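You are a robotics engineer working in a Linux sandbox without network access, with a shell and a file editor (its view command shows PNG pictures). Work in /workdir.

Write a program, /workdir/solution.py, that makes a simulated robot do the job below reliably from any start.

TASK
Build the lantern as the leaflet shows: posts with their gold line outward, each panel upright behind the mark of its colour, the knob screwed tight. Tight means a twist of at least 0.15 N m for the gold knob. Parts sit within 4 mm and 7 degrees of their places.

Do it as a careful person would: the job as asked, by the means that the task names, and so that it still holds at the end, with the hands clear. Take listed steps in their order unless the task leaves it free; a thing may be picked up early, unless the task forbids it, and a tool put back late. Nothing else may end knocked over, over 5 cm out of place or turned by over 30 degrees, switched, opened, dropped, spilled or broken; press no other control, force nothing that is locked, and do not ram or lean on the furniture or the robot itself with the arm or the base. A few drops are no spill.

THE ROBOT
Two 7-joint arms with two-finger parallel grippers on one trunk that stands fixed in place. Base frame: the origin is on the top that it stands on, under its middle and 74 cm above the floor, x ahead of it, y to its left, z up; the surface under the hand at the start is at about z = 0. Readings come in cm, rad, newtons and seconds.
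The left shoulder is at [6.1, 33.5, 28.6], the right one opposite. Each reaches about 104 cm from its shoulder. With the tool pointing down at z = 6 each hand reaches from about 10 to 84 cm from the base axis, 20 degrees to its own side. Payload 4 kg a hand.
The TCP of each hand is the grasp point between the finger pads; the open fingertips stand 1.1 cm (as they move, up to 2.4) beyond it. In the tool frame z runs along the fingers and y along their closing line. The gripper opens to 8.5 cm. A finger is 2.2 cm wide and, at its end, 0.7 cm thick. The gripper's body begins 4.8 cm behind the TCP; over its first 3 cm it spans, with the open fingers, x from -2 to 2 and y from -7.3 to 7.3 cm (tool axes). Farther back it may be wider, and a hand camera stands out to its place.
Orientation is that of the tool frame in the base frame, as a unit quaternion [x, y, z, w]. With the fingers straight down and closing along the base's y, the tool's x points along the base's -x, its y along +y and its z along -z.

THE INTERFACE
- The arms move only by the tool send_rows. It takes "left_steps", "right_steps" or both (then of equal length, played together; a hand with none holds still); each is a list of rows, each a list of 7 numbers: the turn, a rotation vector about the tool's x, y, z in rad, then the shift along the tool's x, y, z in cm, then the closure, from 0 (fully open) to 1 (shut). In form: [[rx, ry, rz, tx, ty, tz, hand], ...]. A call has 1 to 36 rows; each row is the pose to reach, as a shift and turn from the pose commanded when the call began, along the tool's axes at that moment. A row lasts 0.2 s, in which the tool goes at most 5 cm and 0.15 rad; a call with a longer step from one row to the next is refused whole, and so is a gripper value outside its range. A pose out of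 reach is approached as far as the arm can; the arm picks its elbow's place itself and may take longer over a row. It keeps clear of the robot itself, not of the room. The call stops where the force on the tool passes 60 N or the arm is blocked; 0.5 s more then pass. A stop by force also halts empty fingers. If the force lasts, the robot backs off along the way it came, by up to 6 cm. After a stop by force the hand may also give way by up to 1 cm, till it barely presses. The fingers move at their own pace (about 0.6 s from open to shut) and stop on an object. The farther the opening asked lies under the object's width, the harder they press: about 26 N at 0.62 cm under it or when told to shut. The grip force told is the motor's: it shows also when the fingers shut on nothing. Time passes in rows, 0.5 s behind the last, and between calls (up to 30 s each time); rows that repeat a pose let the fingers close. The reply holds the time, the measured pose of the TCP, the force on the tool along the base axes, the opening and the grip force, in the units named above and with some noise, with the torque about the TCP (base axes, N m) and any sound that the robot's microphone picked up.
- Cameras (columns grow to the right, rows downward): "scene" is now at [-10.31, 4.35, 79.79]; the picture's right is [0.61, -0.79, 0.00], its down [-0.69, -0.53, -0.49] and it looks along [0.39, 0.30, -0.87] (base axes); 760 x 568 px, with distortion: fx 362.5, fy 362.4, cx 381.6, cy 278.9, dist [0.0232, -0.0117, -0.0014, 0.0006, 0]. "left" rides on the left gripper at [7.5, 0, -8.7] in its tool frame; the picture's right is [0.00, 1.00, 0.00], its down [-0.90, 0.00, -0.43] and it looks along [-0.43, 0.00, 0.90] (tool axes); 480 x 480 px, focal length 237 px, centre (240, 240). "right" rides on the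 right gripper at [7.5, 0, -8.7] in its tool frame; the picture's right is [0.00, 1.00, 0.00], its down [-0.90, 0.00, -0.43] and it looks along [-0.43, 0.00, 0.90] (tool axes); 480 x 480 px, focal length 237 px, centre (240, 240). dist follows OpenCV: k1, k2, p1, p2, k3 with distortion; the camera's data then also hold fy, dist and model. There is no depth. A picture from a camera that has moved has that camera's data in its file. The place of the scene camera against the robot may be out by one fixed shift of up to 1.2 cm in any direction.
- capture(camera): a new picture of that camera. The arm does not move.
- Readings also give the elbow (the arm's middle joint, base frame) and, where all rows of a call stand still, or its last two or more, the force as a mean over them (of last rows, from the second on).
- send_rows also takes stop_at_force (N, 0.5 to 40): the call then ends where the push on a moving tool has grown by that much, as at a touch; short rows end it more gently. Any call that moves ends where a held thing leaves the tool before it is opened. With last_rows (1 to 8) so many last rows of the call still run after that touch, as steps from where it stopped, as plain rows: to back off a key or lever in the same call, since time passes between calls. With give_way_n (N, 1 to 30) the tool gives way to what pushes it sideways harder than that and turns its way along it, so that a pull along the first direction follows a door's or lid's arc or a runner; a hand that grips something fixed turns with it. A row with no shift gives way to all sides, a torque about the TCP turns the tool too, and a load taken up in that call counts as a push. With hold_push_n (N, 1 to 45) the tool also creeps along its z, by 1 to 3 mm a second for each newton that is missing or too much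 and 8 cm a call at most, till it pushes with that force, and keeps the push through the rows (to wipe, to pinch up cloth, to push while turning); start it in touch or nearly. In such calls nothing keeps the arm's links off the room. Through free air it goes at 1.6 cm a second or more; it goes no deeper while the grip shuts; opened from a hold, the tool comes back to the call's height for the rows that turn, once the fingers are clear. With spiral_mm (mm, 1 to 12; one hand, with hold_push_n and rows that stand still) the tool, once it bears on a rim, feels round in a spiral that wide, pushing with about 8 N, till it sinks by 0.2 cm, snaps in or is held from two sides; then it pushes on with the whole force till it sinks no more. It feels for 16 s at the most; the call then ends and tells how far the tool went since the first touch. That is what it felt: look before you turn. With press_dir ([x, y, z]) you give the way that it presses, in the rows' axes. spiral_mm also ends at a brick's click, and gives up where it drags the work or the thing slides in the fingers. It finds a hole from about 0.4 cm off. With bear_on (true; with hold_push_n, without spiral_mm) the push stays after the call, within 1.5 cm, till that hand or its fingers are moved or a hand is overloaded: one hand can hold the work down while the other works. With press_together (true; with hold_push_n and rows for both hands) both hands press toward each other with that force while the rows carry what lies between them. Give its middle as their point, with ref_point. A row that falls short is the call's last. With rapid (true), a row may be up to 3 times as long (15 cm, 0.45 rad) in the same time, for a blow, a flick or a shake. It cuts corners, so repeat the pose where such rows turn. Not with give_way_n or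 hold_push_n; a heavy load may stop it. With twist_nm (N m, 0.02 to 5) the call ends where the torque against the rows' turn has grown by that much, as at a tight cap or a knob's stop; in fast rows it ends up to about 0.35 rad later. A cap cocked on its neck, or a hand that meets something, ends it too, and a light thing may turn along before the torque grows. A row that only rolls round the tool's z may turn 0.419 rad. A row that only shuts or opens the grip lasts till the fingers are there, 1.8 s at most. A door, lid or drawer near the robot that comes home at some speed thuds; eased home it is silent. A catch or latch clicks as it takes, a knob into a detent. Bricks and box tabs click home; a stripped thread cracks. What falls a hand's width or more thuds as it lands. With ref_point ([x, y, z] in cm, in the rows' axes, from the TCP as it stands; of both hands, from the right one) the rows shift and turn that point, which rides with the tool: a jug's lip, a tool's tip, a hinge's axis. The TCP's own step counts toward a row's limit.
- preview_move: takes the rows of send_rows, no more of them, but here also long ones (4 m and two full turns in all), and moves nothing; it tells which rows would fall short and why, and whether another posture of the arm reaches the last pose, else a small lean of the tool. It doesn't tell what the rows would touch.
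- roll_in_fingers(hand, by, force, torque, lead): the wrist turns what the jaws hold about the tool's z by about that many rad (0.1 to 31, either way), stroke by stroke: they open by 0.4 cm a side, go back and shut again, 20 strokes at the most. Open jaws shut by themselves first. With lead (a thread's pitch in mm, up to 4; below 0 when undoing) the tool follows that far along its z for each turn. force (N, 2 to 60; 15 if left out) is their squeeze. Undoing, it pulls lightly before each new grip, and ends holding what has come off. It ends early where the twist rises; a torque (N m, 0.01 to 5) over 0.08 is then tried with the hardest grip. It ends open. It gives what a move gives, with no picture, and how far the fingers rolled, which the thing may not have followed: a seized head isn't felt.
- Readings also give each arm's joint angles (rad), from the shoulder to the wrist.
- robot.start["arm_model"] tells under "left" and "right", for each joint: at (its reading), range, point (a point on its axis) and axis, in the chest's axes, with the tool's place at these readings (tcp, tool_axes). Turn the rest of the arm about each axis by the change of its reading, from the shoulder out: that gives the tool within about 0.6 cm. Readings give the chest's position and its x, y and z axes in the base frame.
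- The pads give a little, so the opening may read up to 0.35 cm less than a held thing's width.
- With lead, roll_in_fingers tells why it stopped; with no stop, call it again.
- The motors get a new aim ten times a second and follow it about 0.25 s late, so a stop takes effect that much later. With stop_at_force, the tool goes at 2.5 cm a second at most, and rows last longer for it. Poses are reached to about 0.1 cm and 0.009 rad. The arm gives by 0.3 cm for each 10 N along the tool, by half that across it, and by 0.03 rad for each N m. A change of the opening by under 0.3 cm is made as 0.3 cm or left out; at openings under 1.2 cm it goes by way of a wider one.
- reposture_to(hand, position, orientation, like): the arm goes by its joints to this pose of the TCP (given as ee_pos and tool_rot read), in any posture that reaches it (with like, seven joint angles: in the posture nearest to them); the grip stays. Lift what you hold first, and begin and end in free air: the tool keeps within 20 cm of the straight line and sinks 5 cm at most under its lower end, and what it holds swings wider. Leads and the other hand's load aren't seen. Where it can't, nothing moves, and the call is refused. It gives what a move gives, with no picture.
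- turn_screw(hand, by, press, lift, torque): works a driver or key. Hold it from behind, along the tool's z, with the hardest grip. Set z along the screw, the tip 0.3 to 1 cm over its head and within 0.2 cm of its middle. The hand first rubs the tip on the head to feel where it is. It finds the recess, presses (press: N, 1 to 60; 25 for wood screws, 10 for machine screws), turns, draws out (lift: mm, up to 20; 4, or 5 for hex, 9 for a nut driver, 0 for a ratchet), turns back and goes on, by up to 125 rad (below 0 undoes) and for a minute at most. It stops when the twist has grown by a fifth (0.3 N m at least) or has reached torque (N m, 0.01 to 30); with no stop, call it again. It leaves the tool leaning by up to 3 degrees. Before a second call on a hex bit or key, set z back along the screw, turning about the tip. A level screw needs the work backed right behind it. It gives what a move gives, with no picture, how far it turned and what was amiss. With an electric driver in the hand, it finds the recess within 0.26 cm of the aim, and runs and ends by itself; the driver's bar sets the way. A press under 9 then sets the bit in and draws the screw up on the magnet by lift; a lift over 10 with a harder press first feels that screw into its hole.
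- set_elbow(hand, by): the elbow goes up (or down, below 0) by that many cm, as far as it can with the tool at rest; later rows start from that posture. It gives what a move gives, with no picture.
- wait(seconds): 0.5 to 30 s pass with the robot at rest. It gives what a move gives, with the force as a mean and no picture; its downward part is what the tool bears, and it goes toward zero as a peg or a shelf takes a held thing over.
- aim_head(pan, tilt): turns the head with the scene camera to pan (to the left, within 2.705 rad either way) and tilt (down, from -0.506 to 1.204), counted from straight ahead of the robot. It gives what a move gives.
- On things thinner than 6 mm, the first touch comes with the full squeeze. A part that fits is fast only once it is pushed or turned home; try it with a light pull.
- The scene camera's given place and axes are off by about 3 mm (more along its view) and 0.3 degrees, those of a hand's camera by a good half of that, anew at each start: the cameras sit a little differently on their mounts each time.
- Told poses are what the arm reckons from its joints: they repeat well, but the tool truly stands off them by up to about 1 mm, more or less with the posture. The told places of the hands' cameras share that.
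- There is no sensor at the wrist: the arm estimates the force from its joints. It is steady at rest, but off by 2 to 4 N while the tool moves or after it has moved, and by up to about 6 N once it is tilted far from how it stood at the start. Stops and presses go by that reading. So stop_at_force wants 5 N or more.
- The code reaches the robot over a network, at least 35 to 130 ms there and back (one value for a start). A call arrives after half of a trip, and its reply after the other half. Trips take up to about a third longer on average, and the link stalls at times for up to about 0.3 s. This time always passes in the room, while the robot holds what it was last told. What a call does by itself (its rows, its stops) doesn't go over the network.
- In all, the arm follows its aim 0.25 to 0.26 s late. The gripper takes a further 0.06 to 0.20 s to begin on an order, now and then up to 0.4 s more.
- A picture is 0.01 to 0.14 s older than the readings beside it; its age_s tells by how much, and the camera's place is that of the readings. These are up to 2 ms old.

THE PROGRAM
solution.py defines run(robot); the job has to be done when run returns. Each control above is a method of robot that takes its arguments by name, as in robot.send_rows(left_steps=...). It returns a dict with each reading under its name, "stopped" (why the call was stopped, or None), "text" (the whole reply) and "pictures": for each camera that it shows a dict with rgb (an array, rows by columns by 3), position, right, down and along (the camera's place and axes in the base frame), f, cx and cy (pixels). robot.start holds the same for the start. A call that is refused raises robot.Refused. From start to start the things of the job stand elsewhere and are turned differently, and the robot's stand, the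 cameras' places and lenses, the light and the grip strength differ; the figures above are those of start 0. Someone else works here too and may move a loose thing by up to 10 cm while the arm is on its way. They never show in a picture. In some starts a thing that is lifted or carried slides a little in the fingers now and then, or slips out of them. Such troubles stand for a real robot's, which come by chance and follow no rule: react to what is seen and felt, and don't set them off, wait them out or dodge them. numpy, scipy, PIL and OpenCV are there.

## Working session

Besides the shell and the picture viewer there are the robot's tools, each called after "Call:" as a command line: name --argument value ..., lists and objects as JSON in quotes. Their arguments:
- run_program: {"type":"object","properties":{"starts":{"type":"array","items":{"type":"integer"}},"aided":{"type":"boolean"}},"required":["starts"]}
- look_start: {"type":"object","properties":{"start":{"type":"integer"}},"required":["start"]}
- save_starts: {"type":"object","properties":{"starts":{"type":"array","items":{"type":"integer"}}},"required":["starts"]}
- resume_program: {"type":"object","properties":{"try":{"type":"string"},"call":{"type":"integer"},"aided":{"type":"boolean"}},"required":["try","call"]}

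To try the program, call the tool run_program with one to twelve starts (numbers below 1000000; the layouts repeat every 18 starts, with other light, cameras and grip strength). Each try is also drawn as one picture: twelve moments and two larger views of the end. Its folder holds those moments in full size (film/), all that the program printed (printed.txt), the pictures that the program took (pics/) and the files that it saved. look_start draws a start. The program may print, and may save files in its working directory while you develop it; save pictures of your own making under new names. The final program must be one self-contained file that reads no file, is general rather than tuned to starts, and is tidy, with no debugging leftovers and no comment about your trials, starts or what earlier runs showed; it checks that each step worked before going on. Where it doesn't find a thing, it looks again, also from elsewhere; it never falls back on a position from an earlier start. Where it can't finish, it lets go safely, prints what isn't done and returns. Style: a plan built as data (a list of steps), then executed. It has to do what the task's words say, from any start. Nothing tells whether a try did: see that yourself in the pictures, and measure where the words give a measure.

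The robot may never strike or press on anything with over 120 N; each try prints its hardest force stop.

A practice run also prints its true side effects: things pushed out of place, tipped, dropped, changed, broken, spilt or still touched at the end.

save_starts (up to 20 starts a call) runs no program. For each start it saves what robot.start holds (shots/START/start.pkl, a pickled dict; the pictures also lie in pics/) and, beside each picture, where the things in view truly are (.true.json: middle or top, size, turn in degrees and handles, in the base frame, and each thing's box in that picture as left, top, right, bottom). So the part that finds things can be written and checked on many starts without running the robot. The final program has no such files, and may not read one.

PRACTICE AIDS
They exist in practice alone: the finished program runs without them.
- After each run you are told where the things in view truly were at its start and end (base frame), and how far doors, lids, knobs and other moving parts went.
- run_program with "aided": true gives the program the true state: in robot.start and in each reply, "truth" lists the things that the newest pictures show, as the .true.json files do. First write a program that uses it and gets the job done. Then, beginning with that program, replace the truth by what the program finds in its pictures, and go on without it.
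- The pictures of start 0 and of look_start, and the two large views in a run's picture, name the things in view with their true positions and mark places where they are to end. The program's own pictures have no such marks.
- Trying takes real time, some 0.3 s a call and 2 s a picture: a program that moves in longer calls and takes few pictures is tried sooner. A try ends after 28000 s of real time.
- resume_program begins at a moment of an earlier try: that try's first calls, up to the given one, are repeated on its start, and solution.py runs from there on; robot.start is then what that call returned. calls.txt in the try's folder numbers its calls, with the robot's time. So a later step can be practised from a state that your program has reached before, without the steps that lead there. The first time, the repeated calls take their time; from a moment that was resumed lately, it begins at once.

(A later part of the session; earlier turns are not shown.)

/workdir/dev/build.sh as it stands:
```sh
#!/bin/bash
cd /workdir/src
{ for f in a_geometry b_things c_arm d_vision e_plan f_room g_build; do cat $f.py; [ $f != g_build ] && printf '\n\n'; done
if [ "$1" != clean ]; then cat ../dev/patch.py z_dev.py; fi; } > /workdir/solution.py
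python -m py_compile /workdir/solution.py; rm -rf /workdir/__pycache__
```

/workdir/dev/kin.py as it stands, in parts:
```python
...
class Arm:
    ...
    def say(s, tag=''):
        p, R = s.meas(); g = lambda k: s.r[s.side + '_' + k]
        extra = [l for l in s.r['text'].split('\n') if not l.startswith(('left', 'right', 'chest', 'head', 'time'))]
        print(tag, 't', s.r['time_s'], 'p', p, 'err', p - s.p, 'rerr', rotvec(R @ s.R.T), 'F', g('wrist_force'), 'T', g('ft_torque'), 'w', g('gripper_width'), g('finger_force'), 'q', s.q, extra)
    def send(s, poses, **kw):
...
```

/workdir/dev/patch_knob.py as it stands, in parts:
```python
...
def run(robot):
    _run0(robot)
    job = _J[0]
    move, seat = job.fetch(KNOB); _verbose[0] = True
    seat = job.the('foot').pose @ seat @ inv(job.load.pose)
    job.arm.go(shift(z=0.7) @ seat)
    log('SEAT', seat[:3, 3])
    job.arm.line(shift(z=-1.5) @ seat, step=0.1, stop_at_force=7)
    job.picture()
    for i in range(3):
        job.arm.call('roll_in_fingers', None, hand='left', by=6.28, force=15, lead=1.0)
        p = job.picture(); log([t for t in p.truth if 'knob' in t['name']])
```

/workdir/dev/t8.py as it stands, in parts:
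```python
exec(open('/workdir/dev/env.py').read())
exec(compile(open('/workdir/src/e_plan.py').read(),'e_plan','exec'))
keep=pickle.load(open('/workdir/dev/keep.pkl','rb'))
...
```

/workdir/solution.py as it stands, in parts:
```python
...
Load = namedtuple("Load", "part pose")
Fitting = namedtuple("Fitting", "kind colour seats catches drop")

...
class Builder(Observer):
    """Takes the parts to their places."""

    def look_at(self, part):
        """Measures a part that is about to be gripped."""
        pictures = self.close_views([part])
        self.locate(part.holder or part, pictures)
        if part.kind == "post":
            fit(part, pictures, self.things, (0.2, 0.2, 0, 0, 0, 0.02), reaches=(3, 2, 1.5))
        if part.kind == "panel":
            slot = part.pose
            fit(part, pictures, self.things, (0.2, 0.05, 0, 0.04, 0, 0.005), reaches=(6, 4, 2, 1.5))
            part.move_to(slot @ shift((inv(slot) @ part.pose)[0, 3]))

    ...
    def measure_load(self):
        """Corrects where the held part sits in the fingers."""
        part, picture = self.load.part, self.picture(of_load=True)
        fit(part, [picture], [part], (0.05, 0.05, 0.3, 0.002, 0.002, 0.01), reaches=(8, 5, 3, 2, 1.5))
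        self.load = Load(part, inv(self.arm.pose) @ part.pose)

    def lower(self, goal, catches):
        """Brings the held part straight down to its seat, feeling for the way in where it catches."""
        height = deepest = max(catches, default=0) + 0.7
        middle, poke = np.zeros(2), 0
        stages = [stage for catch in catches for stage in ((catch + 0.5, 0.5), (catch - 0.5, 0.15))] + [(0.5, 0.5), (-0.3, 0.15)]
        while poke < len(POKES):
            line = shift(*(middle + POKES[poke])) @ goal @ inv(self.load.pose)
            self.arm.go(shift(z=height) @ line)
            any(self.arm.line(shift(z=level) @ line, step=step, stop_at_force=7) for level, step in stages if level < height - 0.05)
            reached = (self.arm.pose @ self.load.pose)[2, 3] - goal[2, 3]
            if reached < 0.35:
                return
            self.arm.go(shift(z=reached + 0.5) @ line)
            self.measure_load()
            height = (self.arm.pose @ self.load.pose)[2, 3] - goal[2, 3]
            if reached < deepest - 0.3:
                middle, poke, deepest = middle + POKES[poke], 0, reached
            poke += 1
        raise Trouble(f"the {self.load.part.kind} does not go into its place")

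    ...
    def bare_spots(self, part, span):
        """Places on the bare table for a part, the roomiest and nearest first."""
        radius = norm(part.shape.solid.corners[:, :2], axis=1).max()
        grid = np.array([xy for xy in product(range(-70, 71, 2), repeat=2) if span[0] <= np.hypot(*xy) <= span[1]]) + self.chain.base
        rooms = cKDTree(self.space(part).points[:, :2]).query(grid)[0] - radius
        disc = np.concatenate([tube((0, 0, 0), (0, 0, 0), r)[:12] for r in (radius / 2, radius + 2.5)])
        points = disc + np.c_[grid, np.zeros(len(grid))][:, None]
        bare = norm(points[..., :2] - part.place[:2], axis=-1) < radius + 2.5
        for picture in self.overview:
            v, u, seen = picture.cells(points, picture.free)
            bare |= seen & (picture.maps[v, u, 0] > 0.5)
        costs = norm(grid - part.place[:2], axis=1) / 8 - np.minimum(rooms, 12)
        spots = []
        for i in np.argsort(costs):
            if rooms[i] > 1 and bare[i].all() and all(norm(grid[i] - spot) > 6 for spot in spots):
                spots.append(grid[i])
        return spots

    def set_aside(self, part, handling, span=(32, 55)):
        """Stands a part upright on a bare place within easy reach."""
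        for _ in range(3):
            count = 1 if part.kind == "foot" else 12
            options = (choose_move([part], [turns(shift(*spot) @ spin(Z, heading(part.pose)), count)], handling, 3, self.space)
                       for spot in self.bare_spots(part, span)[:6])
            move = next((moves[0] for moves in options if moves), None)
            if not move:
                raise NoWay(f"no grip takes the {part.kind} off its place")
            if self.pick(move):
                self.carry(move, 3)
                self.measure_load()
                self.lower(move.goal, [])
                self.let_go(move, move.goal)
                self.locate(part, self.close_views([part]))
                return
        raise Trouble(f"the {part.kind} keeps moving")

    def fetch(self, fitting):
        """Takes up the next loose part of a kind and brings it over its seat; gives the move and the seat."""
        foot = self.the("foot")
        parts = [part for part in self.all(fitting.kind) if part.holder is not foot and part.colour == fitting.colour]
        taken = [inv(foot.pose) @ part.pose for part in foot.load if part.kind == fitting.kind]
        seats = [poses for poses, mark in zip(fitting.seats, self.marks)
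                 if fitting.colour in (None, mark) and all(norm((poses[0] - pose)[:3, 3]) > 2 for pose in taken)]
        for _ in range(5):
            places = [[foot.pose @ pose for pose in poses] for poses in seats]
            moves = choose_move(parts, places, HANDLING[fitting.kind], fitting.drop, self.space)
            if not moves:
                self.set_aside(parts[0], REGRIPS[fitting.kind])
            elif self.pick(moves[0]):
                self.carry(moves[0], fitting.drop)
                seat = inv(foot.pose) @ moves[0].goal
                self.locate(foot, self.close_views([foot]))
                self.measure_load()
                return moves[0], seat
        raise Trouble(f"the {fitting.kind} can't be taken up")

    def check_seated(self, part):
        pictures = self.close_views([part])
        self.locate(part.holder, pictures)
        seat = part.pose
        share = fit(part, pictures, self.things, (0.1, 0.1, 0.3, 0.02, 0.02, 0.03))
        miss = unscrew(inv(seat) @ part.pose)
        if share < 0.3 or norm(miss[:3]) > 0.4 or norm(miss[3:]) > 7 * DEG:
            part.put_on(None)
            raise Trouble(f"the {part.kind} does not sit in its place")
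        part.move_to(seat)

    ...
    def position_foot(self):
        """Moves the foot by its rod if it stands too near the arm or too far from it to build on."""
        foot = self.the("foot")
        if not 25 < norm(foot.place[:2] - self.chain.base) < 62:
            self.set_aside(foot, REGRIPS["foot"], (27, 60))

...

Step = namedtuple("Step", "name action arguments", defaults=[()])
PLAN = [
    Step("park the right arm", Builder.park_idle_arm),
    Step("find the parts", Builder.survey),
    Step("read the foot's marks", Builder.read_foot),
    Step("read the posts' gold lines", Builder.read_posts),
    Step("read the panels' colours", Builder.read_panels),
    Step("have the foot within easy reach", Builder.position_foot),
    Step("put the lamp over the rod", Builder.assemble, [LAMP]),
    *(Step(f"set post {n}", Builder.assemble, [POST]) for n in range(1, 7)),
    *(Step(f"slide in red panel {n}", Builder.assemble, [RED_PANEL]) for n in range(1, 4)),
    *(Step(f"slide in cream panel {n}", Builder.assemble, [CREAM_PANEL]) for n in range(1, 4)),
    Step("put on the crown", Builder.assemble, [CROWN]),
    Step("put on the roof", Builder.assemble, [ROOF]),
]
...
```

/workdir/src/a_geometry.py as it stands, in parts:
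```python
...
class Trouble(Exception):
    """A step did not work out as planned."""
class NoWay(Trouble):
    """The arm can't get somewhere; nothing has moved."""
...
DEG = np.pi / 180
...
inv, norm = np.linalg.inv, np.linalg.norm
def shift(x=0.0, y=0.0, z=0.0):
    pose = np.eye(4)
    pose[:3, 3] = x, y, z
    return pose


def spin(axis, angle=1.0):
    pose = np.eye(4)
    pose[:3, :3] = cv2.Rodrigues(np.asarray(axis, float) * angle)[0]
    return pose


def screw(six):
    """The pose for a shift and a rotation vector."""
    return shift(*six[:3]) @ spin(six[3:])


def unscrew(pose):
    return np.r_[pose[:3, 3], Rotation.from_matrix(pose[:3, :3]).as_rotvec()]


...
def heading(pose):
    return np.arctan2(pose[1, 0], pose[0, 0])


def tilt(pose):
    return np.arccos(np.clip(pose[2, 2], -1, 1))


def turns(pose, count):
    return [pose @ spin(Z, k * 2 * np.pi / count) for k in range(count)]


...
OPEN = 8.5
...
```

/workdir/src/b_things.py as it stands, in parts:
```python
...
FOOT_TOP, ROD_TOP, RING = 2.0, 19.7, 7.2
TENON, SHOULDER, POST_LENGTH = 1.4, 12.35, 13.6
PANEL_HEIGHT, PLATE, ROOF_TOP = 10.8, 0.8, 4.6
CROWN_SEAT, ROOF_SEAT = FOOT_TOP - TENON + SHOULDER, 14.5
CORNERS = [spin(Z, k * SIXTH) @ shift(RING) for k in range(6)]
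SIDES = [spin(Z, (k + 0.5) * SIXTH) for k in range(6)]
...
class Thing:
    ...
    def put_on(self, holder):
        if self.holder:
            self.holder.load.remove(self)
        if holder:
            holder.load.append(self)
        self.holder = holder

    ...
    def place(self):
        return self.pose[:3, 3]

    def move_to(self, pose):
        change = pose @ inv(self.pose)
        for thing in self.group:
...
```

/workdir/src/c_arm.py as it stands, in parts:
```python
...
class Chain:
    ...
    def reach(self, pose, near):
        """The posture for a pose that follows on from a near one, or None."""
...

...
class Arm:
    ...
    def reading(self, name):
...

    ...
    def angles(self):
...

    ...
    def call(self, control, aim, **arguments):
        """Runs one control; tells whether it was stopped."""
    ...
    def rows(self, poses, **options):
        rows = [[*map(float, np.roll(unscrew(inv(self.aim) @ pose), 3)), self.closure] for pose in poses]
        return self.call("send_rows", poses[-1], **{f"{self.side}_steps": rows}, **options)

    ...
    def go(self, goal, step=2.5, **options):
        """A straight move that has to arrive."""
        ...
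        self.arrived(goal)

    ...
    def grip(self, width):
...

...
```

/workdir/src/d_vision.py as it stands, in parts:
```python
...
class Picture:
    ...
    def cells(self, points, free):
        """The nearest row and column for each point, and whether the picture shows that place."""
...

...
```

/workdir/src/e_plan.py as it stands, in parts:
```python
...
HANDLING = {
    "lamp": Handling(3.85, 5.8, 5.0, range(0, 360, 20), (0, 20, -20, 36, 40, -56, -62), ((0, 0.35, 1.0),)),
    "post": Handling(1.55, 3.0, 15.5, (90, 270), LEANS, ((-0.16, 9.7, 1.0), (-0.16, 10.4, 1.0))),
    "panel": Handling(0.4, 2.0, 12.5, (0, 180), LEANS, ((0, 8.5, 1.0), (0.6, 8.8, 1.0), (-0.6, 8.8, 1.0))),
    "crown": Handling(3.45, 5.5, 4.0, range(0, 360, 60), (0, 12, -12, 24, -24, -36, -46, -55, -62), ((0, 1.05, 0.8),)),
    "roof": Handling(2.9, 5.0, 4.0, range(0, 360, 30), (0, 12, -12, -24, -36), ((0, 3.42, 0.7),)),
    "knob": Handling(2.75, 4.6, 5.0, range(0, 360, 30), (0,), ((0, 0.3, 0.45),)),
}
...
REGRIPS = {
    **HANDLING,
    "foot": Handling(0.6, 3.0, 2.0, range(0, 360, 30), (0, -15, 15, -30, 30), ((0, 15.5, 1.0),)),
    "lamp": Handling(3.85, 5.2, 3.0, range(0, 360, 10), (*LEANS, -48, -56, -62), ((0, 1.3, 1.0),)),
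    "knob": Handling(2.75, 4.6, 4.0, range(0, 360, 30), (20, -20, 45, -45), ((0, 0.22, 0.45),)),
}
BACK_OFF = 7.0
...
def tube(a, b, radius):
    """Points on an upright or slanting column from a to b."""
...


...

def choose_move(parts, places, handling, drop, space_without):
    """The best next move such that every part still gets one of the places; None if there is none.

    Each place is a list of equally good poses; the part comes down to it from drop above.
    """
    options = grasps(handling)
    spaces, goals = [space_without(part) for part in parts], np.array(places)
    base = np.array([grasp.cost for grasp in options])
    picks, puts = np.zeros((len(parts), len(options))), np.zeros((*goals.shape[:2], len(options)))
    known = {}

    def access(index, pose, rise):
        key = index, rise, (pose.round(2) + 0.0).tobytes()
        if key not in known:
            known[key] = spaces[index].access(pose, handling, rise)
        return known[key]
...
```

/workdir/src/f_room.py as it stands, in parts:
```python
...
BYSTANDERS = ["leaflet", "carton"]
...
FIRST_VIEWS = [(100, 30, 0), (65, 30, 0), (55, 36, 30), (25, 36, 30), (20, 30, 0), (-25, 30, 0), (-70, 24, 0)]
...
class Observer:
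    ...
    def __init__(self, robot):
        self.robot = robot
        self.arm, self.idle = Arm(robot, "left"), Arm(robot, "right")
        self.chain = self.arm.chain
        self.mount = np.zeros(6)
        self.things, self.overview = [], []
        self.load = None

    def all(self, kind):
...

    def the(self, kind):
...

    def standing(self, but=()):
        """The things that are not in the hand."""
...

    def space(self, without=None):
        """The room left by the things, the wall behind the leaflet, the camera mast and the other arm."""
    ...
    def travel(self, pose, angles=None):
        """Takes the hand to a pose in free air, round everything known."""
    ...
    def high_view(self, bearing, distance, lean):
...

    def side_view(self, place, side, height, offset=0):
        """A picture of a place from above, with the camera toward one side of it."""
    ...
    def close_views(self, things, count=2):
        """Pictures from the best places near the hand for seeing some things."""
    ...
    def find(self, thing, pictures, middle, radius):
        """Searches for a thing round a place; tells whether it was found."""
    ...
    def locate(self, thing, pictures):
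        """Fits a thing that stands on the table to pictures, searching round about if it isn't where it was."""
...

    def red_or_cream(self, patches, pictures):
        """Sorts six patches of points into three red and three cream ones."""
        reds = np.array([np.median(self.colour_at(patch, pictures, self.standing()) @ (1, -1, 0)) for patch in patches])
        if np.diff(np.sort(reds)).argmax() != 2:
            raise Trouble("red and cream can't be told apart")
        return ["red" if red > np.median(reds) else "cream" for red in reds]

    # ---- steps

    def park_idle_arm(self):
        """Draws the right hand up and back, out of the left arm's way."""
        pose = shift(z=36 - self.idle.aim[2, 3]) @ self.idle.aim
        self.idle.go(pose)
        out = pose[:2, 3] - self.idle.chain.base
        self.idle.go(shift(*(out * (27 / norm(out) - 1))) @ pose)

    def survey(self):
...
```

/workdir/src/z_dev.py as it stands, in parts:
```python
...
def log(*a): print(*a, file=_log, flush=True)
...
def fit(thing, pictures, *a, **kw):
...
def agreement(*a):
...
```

```bash
cd /workdir; cat > src/g_build.py <<'EOF'
# ---------------------------------------------------------------- handling the parts

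Load = namedtuple("Load", "part pose move home holder")
Fitting = namedtuple("Fitting", "kind colour seats catches drop")

POKES = [(0, 0)] + [(r * np.cos(a), r * np.sin(a)) for r, n in ((0.1, 4), (0.2, 8), (0.32, 10))
                    for a in np.arange(n) * 2 * np.pi / n]
RACK_DEPTH = 1.55
THREAD_PITCH_MM, TIGHT_NM = 1.0, 0.28


class Builder(Observer):
    """Takes the parts to their places."""

    def __init__(self, robot):
        super().__init__(robot)
        self.way_out = None
        self.variety = 0

    def moves(self, parts, places, handling, drop):
        return choose_move(parts, places, handling, drop, self.space, self.variety)

    # ---- taking up

    def look_at(self, part):
        """Measures a part that is about to be gripped."""
        pictures = self.close_views([part])
        self.locate(part.holder or part, pictures)
        if part.kind == "post":
            fit(part, pictures, self.things, (0.2, 0.2, 0, 0, 0, 0.02), reaches=(3, 2, 1.5))
        if part.kind == "panel":
            slot = part.pose
            fit(part, pictures, self.things, (0.2, 0.05, 0, 0.04, 0, 0.005), reaches=(6, 4, 2, 1.5))
            part.move_to(slot @ shift((inv(slot) @ part.pose)[0, 3]))

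    def approach(self, move):
        """Brings the open fingers round a part; gives up if it is no longer where the grip was planned for."""
        part, planned = move.part, move.part.pose
        ready = planned @ move.grasp @ shift(z=-BACK_OFF)
        self.travel(ready, self.chain.reach(ready, move.pick_angles))
        self.arm.grip(move.handling.opening)
        self.look_at(part)
        if part.shape.repeat == 0 and tilt(part.pose) < 0.1:
            part.move_to(shift(*part.place) @ spin(Z, heading(planned)))
        change = unscrew(inv(planned) @ part.pose)
        if norm(change[:3]) > 0.8 or norm(change[3:]) > 0.1:
            return False
        self.way_out = ready
        self.arm.go(part.pose @ move.grasp, step=1.0, stop_at_force=15)
        return True

    def pinch(self, move):
        self.arm.grip(0)
        if abs(self.arm.width - move.handling.width) > 0.3:
            self.arm.grip(move.handling.opening)
            raise Trouble(f"the fingers did not close on the {move.part.kind} as expected")

    def take(self, move, drop):
        """Grips a part, lifts it and brings it over its goal."""
        part = move.part
        self.pinch(move)
        along_pads = unscrew(inv(self.arm.pose) @ part.pose @ move.grasp) * (1, 0, 1, 0, 1, 0)
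        self.load = Load(part, screw(along_pads) @ inv(move.grasp), move, part.pose, part.holder)
        part.put_on(None)
        self.way_out = shift(z=move.handling.rise) @ self.arm.aim
        self.arm.go(shift(z=min(2.5, move.handling.rise / 2)) @ self.arm.aim, step=0.7)
        self.back_out()
        above = shift(z=drop) @ move.goal @ move.grasp
        self.travel(above, self.chain.reach(above, move.place_angles))

    def back_out(self):
        """Leaves a tight place by the way that the hand came."""
        pose, self.way_out = self.way_out, None
        if pose is not None:
            self.arm.go(pose, step=2)

    # ---- setting down

    def measure_load(self):
        """Corrects where the held part sits in the fingers."""
        part, picture = self.load.part, self.picture(of_load=True)
        fit(part, [picture], [part], (0.05, 0.05, 0.3, 0.002, 0.002, 0.01), reaches=(8, 5, 3, 2, 1.5))
        self.load = self.load._replace(pose=inv(self.arm.pose) @ part.pose)

    def lower(self, goal, catches):
        """Brings the held part straight down to its seat, feeling for the way in where it catches."""
        self.measure_load()
        self.way_out = self.arm.aim
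        height = deepest = max(catches, default=0) + 0.7
        middle, poke = np.zeros(2), 0
        stages = [stage for catch in catches for stage in ((catch + 0.5, 0.5), (catch - 0.5, 0.15))] + [(0.5, 0.5), (-0.3, 0.15)]
        while poke < len(POKES):
            line = shift(*(middle + POKES[poke])) @ goal @ inv(self.load.pose)
            self.arm.go(shift(z=height) @ line)
            any(self.arm.line(shift(z=level) @ line, step=step, stop_at_force=7) for level, step in stages if level < height - 0.05)
            reached = (self.arm.pose @ self.load.pose)[2, 3] - goal[2, 3]
            if reached < 0.35:
                return
            self.arm.go(shift(z=reached + 0.5) @ line)
            self.measure_load()
            height = (self.arm.pose @ self.load.pose)[2, 3] - goal[2, 3]
            if reached < deepest - 0.3:
                middle, poke, deepest = middle + POKES[poke], 0, reached
            poke += 1
        raise Trouble(f"the {self.load.part.kind} does not go into its place")

    def hand_over(self, goal, holder):
        """Notes that the held part now stands at its goal."""
        load, self.load = self.load, None
        load.part.move_to(goal)
        load.part.put_on(holder)
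        self.way_out = self.arm.aim @ shift(z=-BACK_OFF)

    def let_go(self, goal, holder=None):
        opening = self.load.move.handling.opening
        self.hand_over(goal, holder)
        self.arm.grip(opening)
        self.back_out()

    def check_seated(self, part):
        """Measures a part that has been let go against its seat."""
        pictures = self.close_views([part])
        self.locate(part.holder, pictures)
        seat = part.pose
        share = fit(part, pictures, self.things, (0.1, 0.1, 0.3, 0.02, 0.02, 0.03))
        miss = unscrew(inv(seat) @ part.pose)
        if share < 0.3 or norm(miss[:3]) > 0.4 or norm(miss[3:]) > 7 * DEG:
            self.lose(part, [(seat, part.holder)])
            raise Trouble(f"the {part.kind} does not sit in its place")
        part.move_to(seat)

    def bare_spots(self, part, span):
        """Places on the bare table for a part, the roomiest and nearest first."""
        radius = norm(part.shape.solid.corners[:, :2], axis=1).max()
        grid = np.array([xy for xy in product(range(-70, 71, 2), repeat=2) if span[0] <= np.hypot(*xy) <= span[1]]) + self.chain.base
        rooms = cKDTree(self.space(part).points[:, :2]).query(grid)[0] - radius
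        disc = np.concatenate([tube((0, 0, 0), (0, 0, 0), r)[:12] for r in (radius / 2, radius + 2.5)])
        points = disc + np.c_[grid, np.zeros(len(grid))][:, None]
        bare = norm(points[..., :2] - part.place[:2], axis=-1) < radius + 2.5
        for picture in self.overview:
            v, u, seen = picture.cells(points, picture.free)
            bare |= seen & (picture.maps[v, u, 0] > 0.5)
        costs = norm(grid - part.place[:2], axis=1) / 8 - np.minimum(rooms, 12)
        spots = []
        for i in np.argsort(costs):
            if rooms[i] > 1 and bare[i].all() and all(norm(grid[i] - spot) > 6 for spot in spots):
                spots.append(grid[i])
        return spots

    def set_aside(self, part, span=(32, 55)):
        """Stands a part upright on a bare place within easy reach."""
        for _ in range(3):
            count = 1 if part.kind == "foot" else 12
            options = (self.moves([part], [turns(shift(*spot) @ spin(Z, heading(part.pose)), count)], REGRIPS[part.kind], 3)
                       for spot in self.bare_spots(part, span)[:6])
            move = next((moves[0] for moves in options if moves), None)
            if not move:
                raise NoWay(f"no grip takes the {part.kind} off its place")
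            if self.approach(move):
                self.take(move, 3)
                self.lower(move.goal, [])
                self.let_go(move.goal)
                self.locate(part, self.close_views([part]))
                return
        raise Trouble(f"the {part.kind} keeps moving")

    def bring(self, fitting):
        """Takes the next loose part of a kind down into a free seat; gives the seat's pose."""
        foot = self.the("foot")
        parts = [part for part in self.all(fitting.kind) if part.holder is not foot and part.colour == fitting.colour]
        taken = [inv(foot.pose) @ part.pose for part in foot.load if part.kind == fitting.kind]
        seats = [poses for poses, mark in zip(fitting.seats, self.marks)
                 if fitting.colour in (None, mark) and all(norm((poses[0] - pose)[:3, 3]) > 2 for pose in taken)]
        for _ in range(5):
            moves = self.moves(parts, [[foot.pose @ pose for pose in poses] for poses in seats], HANDLING[fitting.kind], fitting.drop)
            if not moves:
                self.set_aside(parts[0])
            elif self.approach(moves[0]):
                seat = inv(foot.pose) @ moves[0].goal
                self.take(moves[0], fitting.drop)
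                self.locate(foot, self.close_views([foot]))
                if norm((foot.pose @ seat - moves[0].goal)[:3, 3]) > 1:
                    self.travel(shift(z=fitting.drop) @ foot.pose @ seat @ moves[0].grasp)
                    self.locate(foot, self.close_views([foot]))
                self.lower(foot.pose @ seat, fitting.catches)
                return foot.pose @ seat
        raise Trouble(f"the {fitting.kind} can't be taken up")

    # ---- the knob

    def twist(self):
        """The mean of some readings of the torque about the upright axis."""
        readings = []
        for _ in range(5):
            self.arm.call("wait", self.arm.aim, seconds=0.5)
            readings.append(self.arm.reading("ft_torque")[2])
        return np.mean(readings)

    def run_down(self, knob, by):
        """Rolls the knob down its thread; tells whether it has met resistance."""
        met = self.arm.call("roll_in_fingers", None, hand=self.arm.side, by=by, force=15, lead=THREAD_PITCH_MM, torque=0.12)
        self.arm.closure = 1 - self.arm.opening / OPEN
        self.way_out = self.arm.aim @ shift(z=-BACK_OFF)
        knob.move_to(shift(z=max(KNOB_SEAT - knob.place[2], -self.arm.reply["fingers rolled"] * THREAD_PITCH_MM / 20 / np.pi)) @ knob.pose)
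        return met

    def turn_tight(self, move):
        """Bears down on the knob, so that the lantern stays put, and turns until the measured twist is enough."""
        self.arm.grip(move.handling.opening)
        self.arm.go(self.arm.aim @ spin(Z, min(0, -1.2 - self.arm.angles[6]) * -1))
        idle = self.twist()
        self.pinch(move)
        tight = False
        for turn in [0] + [0.13] * 12:
            self.arm.rows([self.arm.aim @ spin(Z, turn * min(k / 4, 1)) for k in range(1, 7)], hold_push_n=9)
            tight = self.twist() - idle > TIGHT_NM
            if tight:
                break
        self.arm.grip(move.handling.opening)
        return tight

    # ---- getting over troubles

    def lose(self, part, likely):
        """Notes that a part is no longer known to be anywhere, with the (pose, holder) pairs where it may be."""
        part.put_on(None)
        for thing in part.group:
            self.things.remove(thing)
        self.lost.append((part, likely))

    def put_back(self):
        load = self.load
        above = shift(z=load.move.handling.rise) @ load.home @ load.move.grasp
        self.travel(above, self.chain.reach(above, load.move.pick_angles))
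        self.lower(load.home, [RACK_DEPTH] if load.holder else [])
        self.let_go(load.home, load.holder)

    def free_hand(self):
        """Gets the hand into free air with nothing in it."""
        if self.load and self.arm.width < self.load.move.handling.width - 0.3:
            load, self.load = self.load, None
            load.part.move_to(self.arm.pose @ load.pose)
            self.lose(load.part, [(load.move.goal, self.the("foot")), (load.home, load.holder)])
        self.back_out()
        if self.load:
            self.put_back()

    def recover(self):
        self.variety += 1
        self.free_hand()
        if self.marks:
            self.look_again()

    def give_up(self):
        """Sets down whatever is still held, gently, and draws the hand back."""
        with suppress(Trouble):
            self.free_hand()
        with suppress(Trouble):
            if self.load:
                self.arm.line(shift(z=-(self.arm.aim @ self.load.pose)[2, 3]) @ self.arm.aim, step=0.3, stop_at_force=7)
                self.let_go(self.arm.pose @ self.load.pose)
            self.withdraw()

    # ---- steps

    def position_foot(self):
        """Moves the foot by its rod if it stands too near the arm or too far from it to build on."""
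        foot = self.the("foot")
        if not 25 < norm(foot.place[:2] - self.chain.base) < 62:
            self.set_aside(foot, (27, 60))

    def assemble(self, fitting, number=1):
        """Sees to it that so many parts of a kind sit in their seats."""
        foot = self.the("foot")
        while sum(part.kind == fitting.kind and part.colour == fitting.colour for part in foot.load) < number:
            seat = self.bring(fitting)
            part = self.load.part
            self.let_go(seat, foot)
            self.check_seated(part)

    def screw_knob(self, fitting):
        """Starts the knob on the rod's thread, runs it down and turns it tight."""
        foot, knob = self.the("foot"), self.the("knob")
        if knob.holder is foot:
            moves = self.moves([knob], [[knob.pose]], HANDLING["knob"], 1)
            if not (moves and self.approach(moves[0])):
                raise Trouble("the knob can't be reached")
            move = moves[0]
        else:
            seat = self.bring(fitting)
            move = self.load.move
            self.hand_over(seat, foot)
        if not any(self.run_down(knob, 4 * np.pi) for _ in range(6)):
            self.back_out()
            self.check_seated(knob)
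            raise Trouble("the knob turns without getting tight")
        tight = self.turn_tight(move)
        self.back_out()
        knob.move_to(foot.pose @ shift(z=KNOB_SEAT))
        self.check_seated(knob)
        if not tight:
            raise Trouble("the knob is not tight yet")

    def withdraw(self):
        self.arm.go(shift(z=max(0, 34 - self.arm.aim[2, 3])) @ self.arm.aim)


# ---------------------------------------------------------------- the plan

# Seats are in the foot's frame; catches are the heights above the seat where a part begins to enter.
LAMP = Fitting("lamp", None, [turns(shift(z=FOOT_TOP), 18)], [ROD_TOP - FOOT_TOP], 20)
POST = Fitting("post", None, [[corner @ shift(z=FOOT_TOP - TENON)] for corner in CORNERS], [TENON], 5)
RED_PANEL = Fitting("panel", "red", [turns(side @ shift(6.235, 0, FOOT_TOP) @ spin(Z, np.pi / 2), 2) for side in SIDES],
                    [12.2, CROWN_SEAT - FOOT_TOP], 14)
CREAM_PANEL = RED_PANEL._replace(colour="cream")
CROWN = Fitting("crown", None, [turns(shift(z=CROWN_SEAT), 6)], [ROD_TOP - CROWN_SEAT, 1.25], 9.5)
ROOF = Fitting("roof", None, [turns(shift(z=ROOF_SEAT), 6)], [ROD_TOP - ROOF_SEAT, 1.25], 7.5)
KNOB = Fitting("knob", None, [turns(shift(z=ROD_TOP), 12)], [], 3)

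Step = namedtuple("Step", "name action arguments", defaults=[()])
PLAN = [
    Step("park the right arm", Builder.park_idle_arm),
    Step("find the parts", Builder.survey),
    Step("read the foot's marks", Builder.read_foot),
    Step("read the posts' gold lines", Builder.read_posts),
    Step("read the panels' colours", Builder.read_panels),
    Step("have the foot within easy reach", Builder.position_foot),
    Step("put the lamp over the rod", Builder.assemble, [LAMP]),
    *(Step(f"set post {n}", Builder.assemble, [POST, n]) for n in range(1, 7)),
    *(Step(f"slide in red panel {n}", Builder.assemble, [RED_PANEL, n]) for n in range(1, 4)),
    *(Step(f"slide in cream panel {n}", Builder.assemble, [CREAM_PANEL, n]) for n in range(1, 4)),
    Step("put on the crown", Builder.assemble, [CROWN]),
    Step("put on the roof", Builder.assemble, [ROOF]),
    Step("screw the knob tight", Builder.screw_knob, [KNOB]),
    Step("take the hand clear", Builder.withdraw),
]
TRIES = 5


def carry_out(builder, step):
    """Does one step, getting over its troubles; tells whether it worked."""
    for attempt in range(TRIES):
        try:
            if attempt:
                builder.recover()
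            step.action(builder, *step.arguments)
            builder.variety = 0
            return True
        except Trouble as trouble:
            print(f"{step.name}: {trouble}")
    return False


def run(robot):
    builder = Builder(robot)
    for index, step in enumerate(PLAN):
        if not carry_out(builder, step):
            builder.give_up()
            print("Not done:", "; ".join(rest.name for rest in PLAN[index:]))
            return
    print("The lantern is built.")
EOF
python - <<'EOF'
p='src/g_build.py'; s=open(p).read()
s=s.replace("self.arm.go(self.arm.aim @ spin(Z, min(0, -1.2 - self.arm.angles[6]) * -1))","self.arm.go(self.arm.aim @ spin(Z, min(0, self.arm.angles[6] + 1.2)))")
open(p,'w').write(s)
p='src/b_things.py'; s=open(p).read()
s=s.replace("CORNERS = ","KNOB_SEAT = ROOF_SEAT + ROOF_TOP\nCORNERS = ",1)
open(p,'w').write(s)
p='src/f_room.py'; s=open(p).read()
s=s.replace("        self.things, self.overview = [], []\n","        self.things, self.lost, self.overview, self.marks = [], [], [], []\n")
s=s.replace("    # ---- steps\n",'''    def look_again(self):
        """Checks from high up that each thing is still where it was, and looks for the lost parts."""
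        self.arm.grip(OPEN)
        self.overview = [picture for view in FIRST_VIEWS for picture in self.high_view(*view)]
        for thing in self.standing():
            if not thing.holder and thing.kind not in BYSTANDERS:
                with suppress(Trouble):
                    self.locate(thing, self.overview)
        while self.lost:
            self.find_lost(*self.lost[-1])
            self.things += self.lost.pop()[0].group

    def find_lost(self, part, likely):
        """Looks for a part in the likely (pose, holder) places, then round where it was last seen, then everywhere."""
        last = part.place
        pictures = [picture for side in (0.5, 2.6, 4.7) for picture in self.side_view(last, side, 30)]
        for pose, holder in likely:
            part.move_to(pose)
            share = fit(part, pictures, self.things + [part], (0.1, 0.1, 0.1, 0.01, 0.01, 0.02), reaches=(2, 1.5))
            if share > 0.6 and agreement(part, pictures, self.things) > 0.1:
                part.move_to(pose)
                return part.put_on(holder)
        if not (self.find(part, pictures, last, 18) or self.find(part, pictures + self.overview, last, 60)):
            raise Trouble(f"the {part.kind} is lost")

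    # ---- steps
''')
open(p,'w').write(s)
p='src/e_plan.py'; s=open(p).read()
s=s.replace("drop, space_without):","drop, space_without, variety):")
s=s.replace("    Each place is a list of equally good poses; the part comes down to it from drop above.\n","    Each place is a list of equally good poses; the part comes down to it from drop above.\n    A variety above 0 shuffles the liking for the grips, so that a new try differs from the last.\n")
s=s.replace("base = np.array([grasp.cost for grasp in options])","base = np.array([grasp.cost for grasp in options]) + variety * np.random.default_rng(variety).random(len(options))")
s=s.replace('range(0, 360, 30), (0,), ((0, 0.3, 0.45),)','range(0, 360, 30), (0,), ((0, 0.4, 0.45),)')
open(p,'w').write(s)
p='src/c_arm.py'; s=open(p).read()
s=s.replace('''        return self.call("send_rows", poses[-1], **''','''        return self.call("send_rows", None if "hold_push_n" in options else poses[-1], **''')
open(p,'w').write(s)
EOF
cat > dev/patch.py <<'EOF'

DEV_WRAP = ['survey', 'read_foot', 'read_posts', 'read_panels', 'set_aside', 'assemble', 'lower', 'check_seated', 'screw_knob', 'recover', 'find_lost', 'put_back', 'give_up']
_tw = Builder.twist
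def twist(self):
    r = _tw(self); log('  twist %.2f' % r, self.arm.reading('wrist_force'), self.arm.pose[2, 3], self.arm.angles[6]); return r
Builder.twist = twist
EOF
dev/build.sh
```

```text
(no output)
```

```bash
cd /workdir && ls . src dev runs | head -100 && wc -l src/*.py && cat dev/build.sh dev/patch.py
```

```text
.:
dev
pics
runs
shots
solution.py
src
start0

dev:
a.png
b.png
base.py
build.sh
cal0.pkl
cal12.pkl
crop.py
env.py
exp_survey.py
keep.pkl
kin.py
m1.png
m2.png
mont.py
o.png
o1.txt
o2.txt
patch.py
patch_knob.py
t1.py
t2.py
t3.py
t4.py
t5.py
t6.py
t7.py
t8.py
t9.py
vis.py

runs:
002_start1
003_start0
004_start0
005_start12
006_start12
007_start1
007_start12
007_start2
007_start3
007_start4
007_start6
009_start0
009_start7
010_start0
010_start1
010_start2
010_start3
010_start4
010_start5
010_start6
010_start7
010_start8
011_start2
011_start3
012_start3
013_start3
014_start3
015_start3
016_start3
017_start3
018_start3
019_start3

src:
a_geometry.py
b_things.py
c_arm.py
d_vision.py
e_plan.py
f_room.py
g_build.py
z_dev.py
  191 src/a_geometry.py
   96 src/b_things.py
  141 src/c_arm.py
  248 src/d_vision.py
  175 src/e_plan.py
  253 src/f_room.py
  361 src/g_build.py
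   87 src/z_dev.py
 1552 total
#!/bin/bash
cd /workdir/src
{ for f in a_geometry b_things c_arm d_vision e_plan f_room g_build; do cat $f.py; [ $f != g_build ] && printf '\n\n'; done
if [ "$1" != clean ]; then cat ../dev/patch.py z_dev.py; fi; } > /workdir/solution.py
python -m py_compile /workdir/solution.py; rm -rf /workdir/__pycache__

DEV_WRAP = ['survey', 'read_foot', 'read_posts', 'read_panels', 'set_aside', 'assemble', 'lower', 'check_seated', 'screw_knob', 'recover', 'find_lost', 'put_back', 'give_up']
_tw = Builder.twist
def twist(self):
    r = _tw(self); log('  twist %.2f' % r, self.arm.reading('wrist_force'), self.arm.pose[2, 3], self.arm.angles[6]); return r
Builder.twist = twist
```

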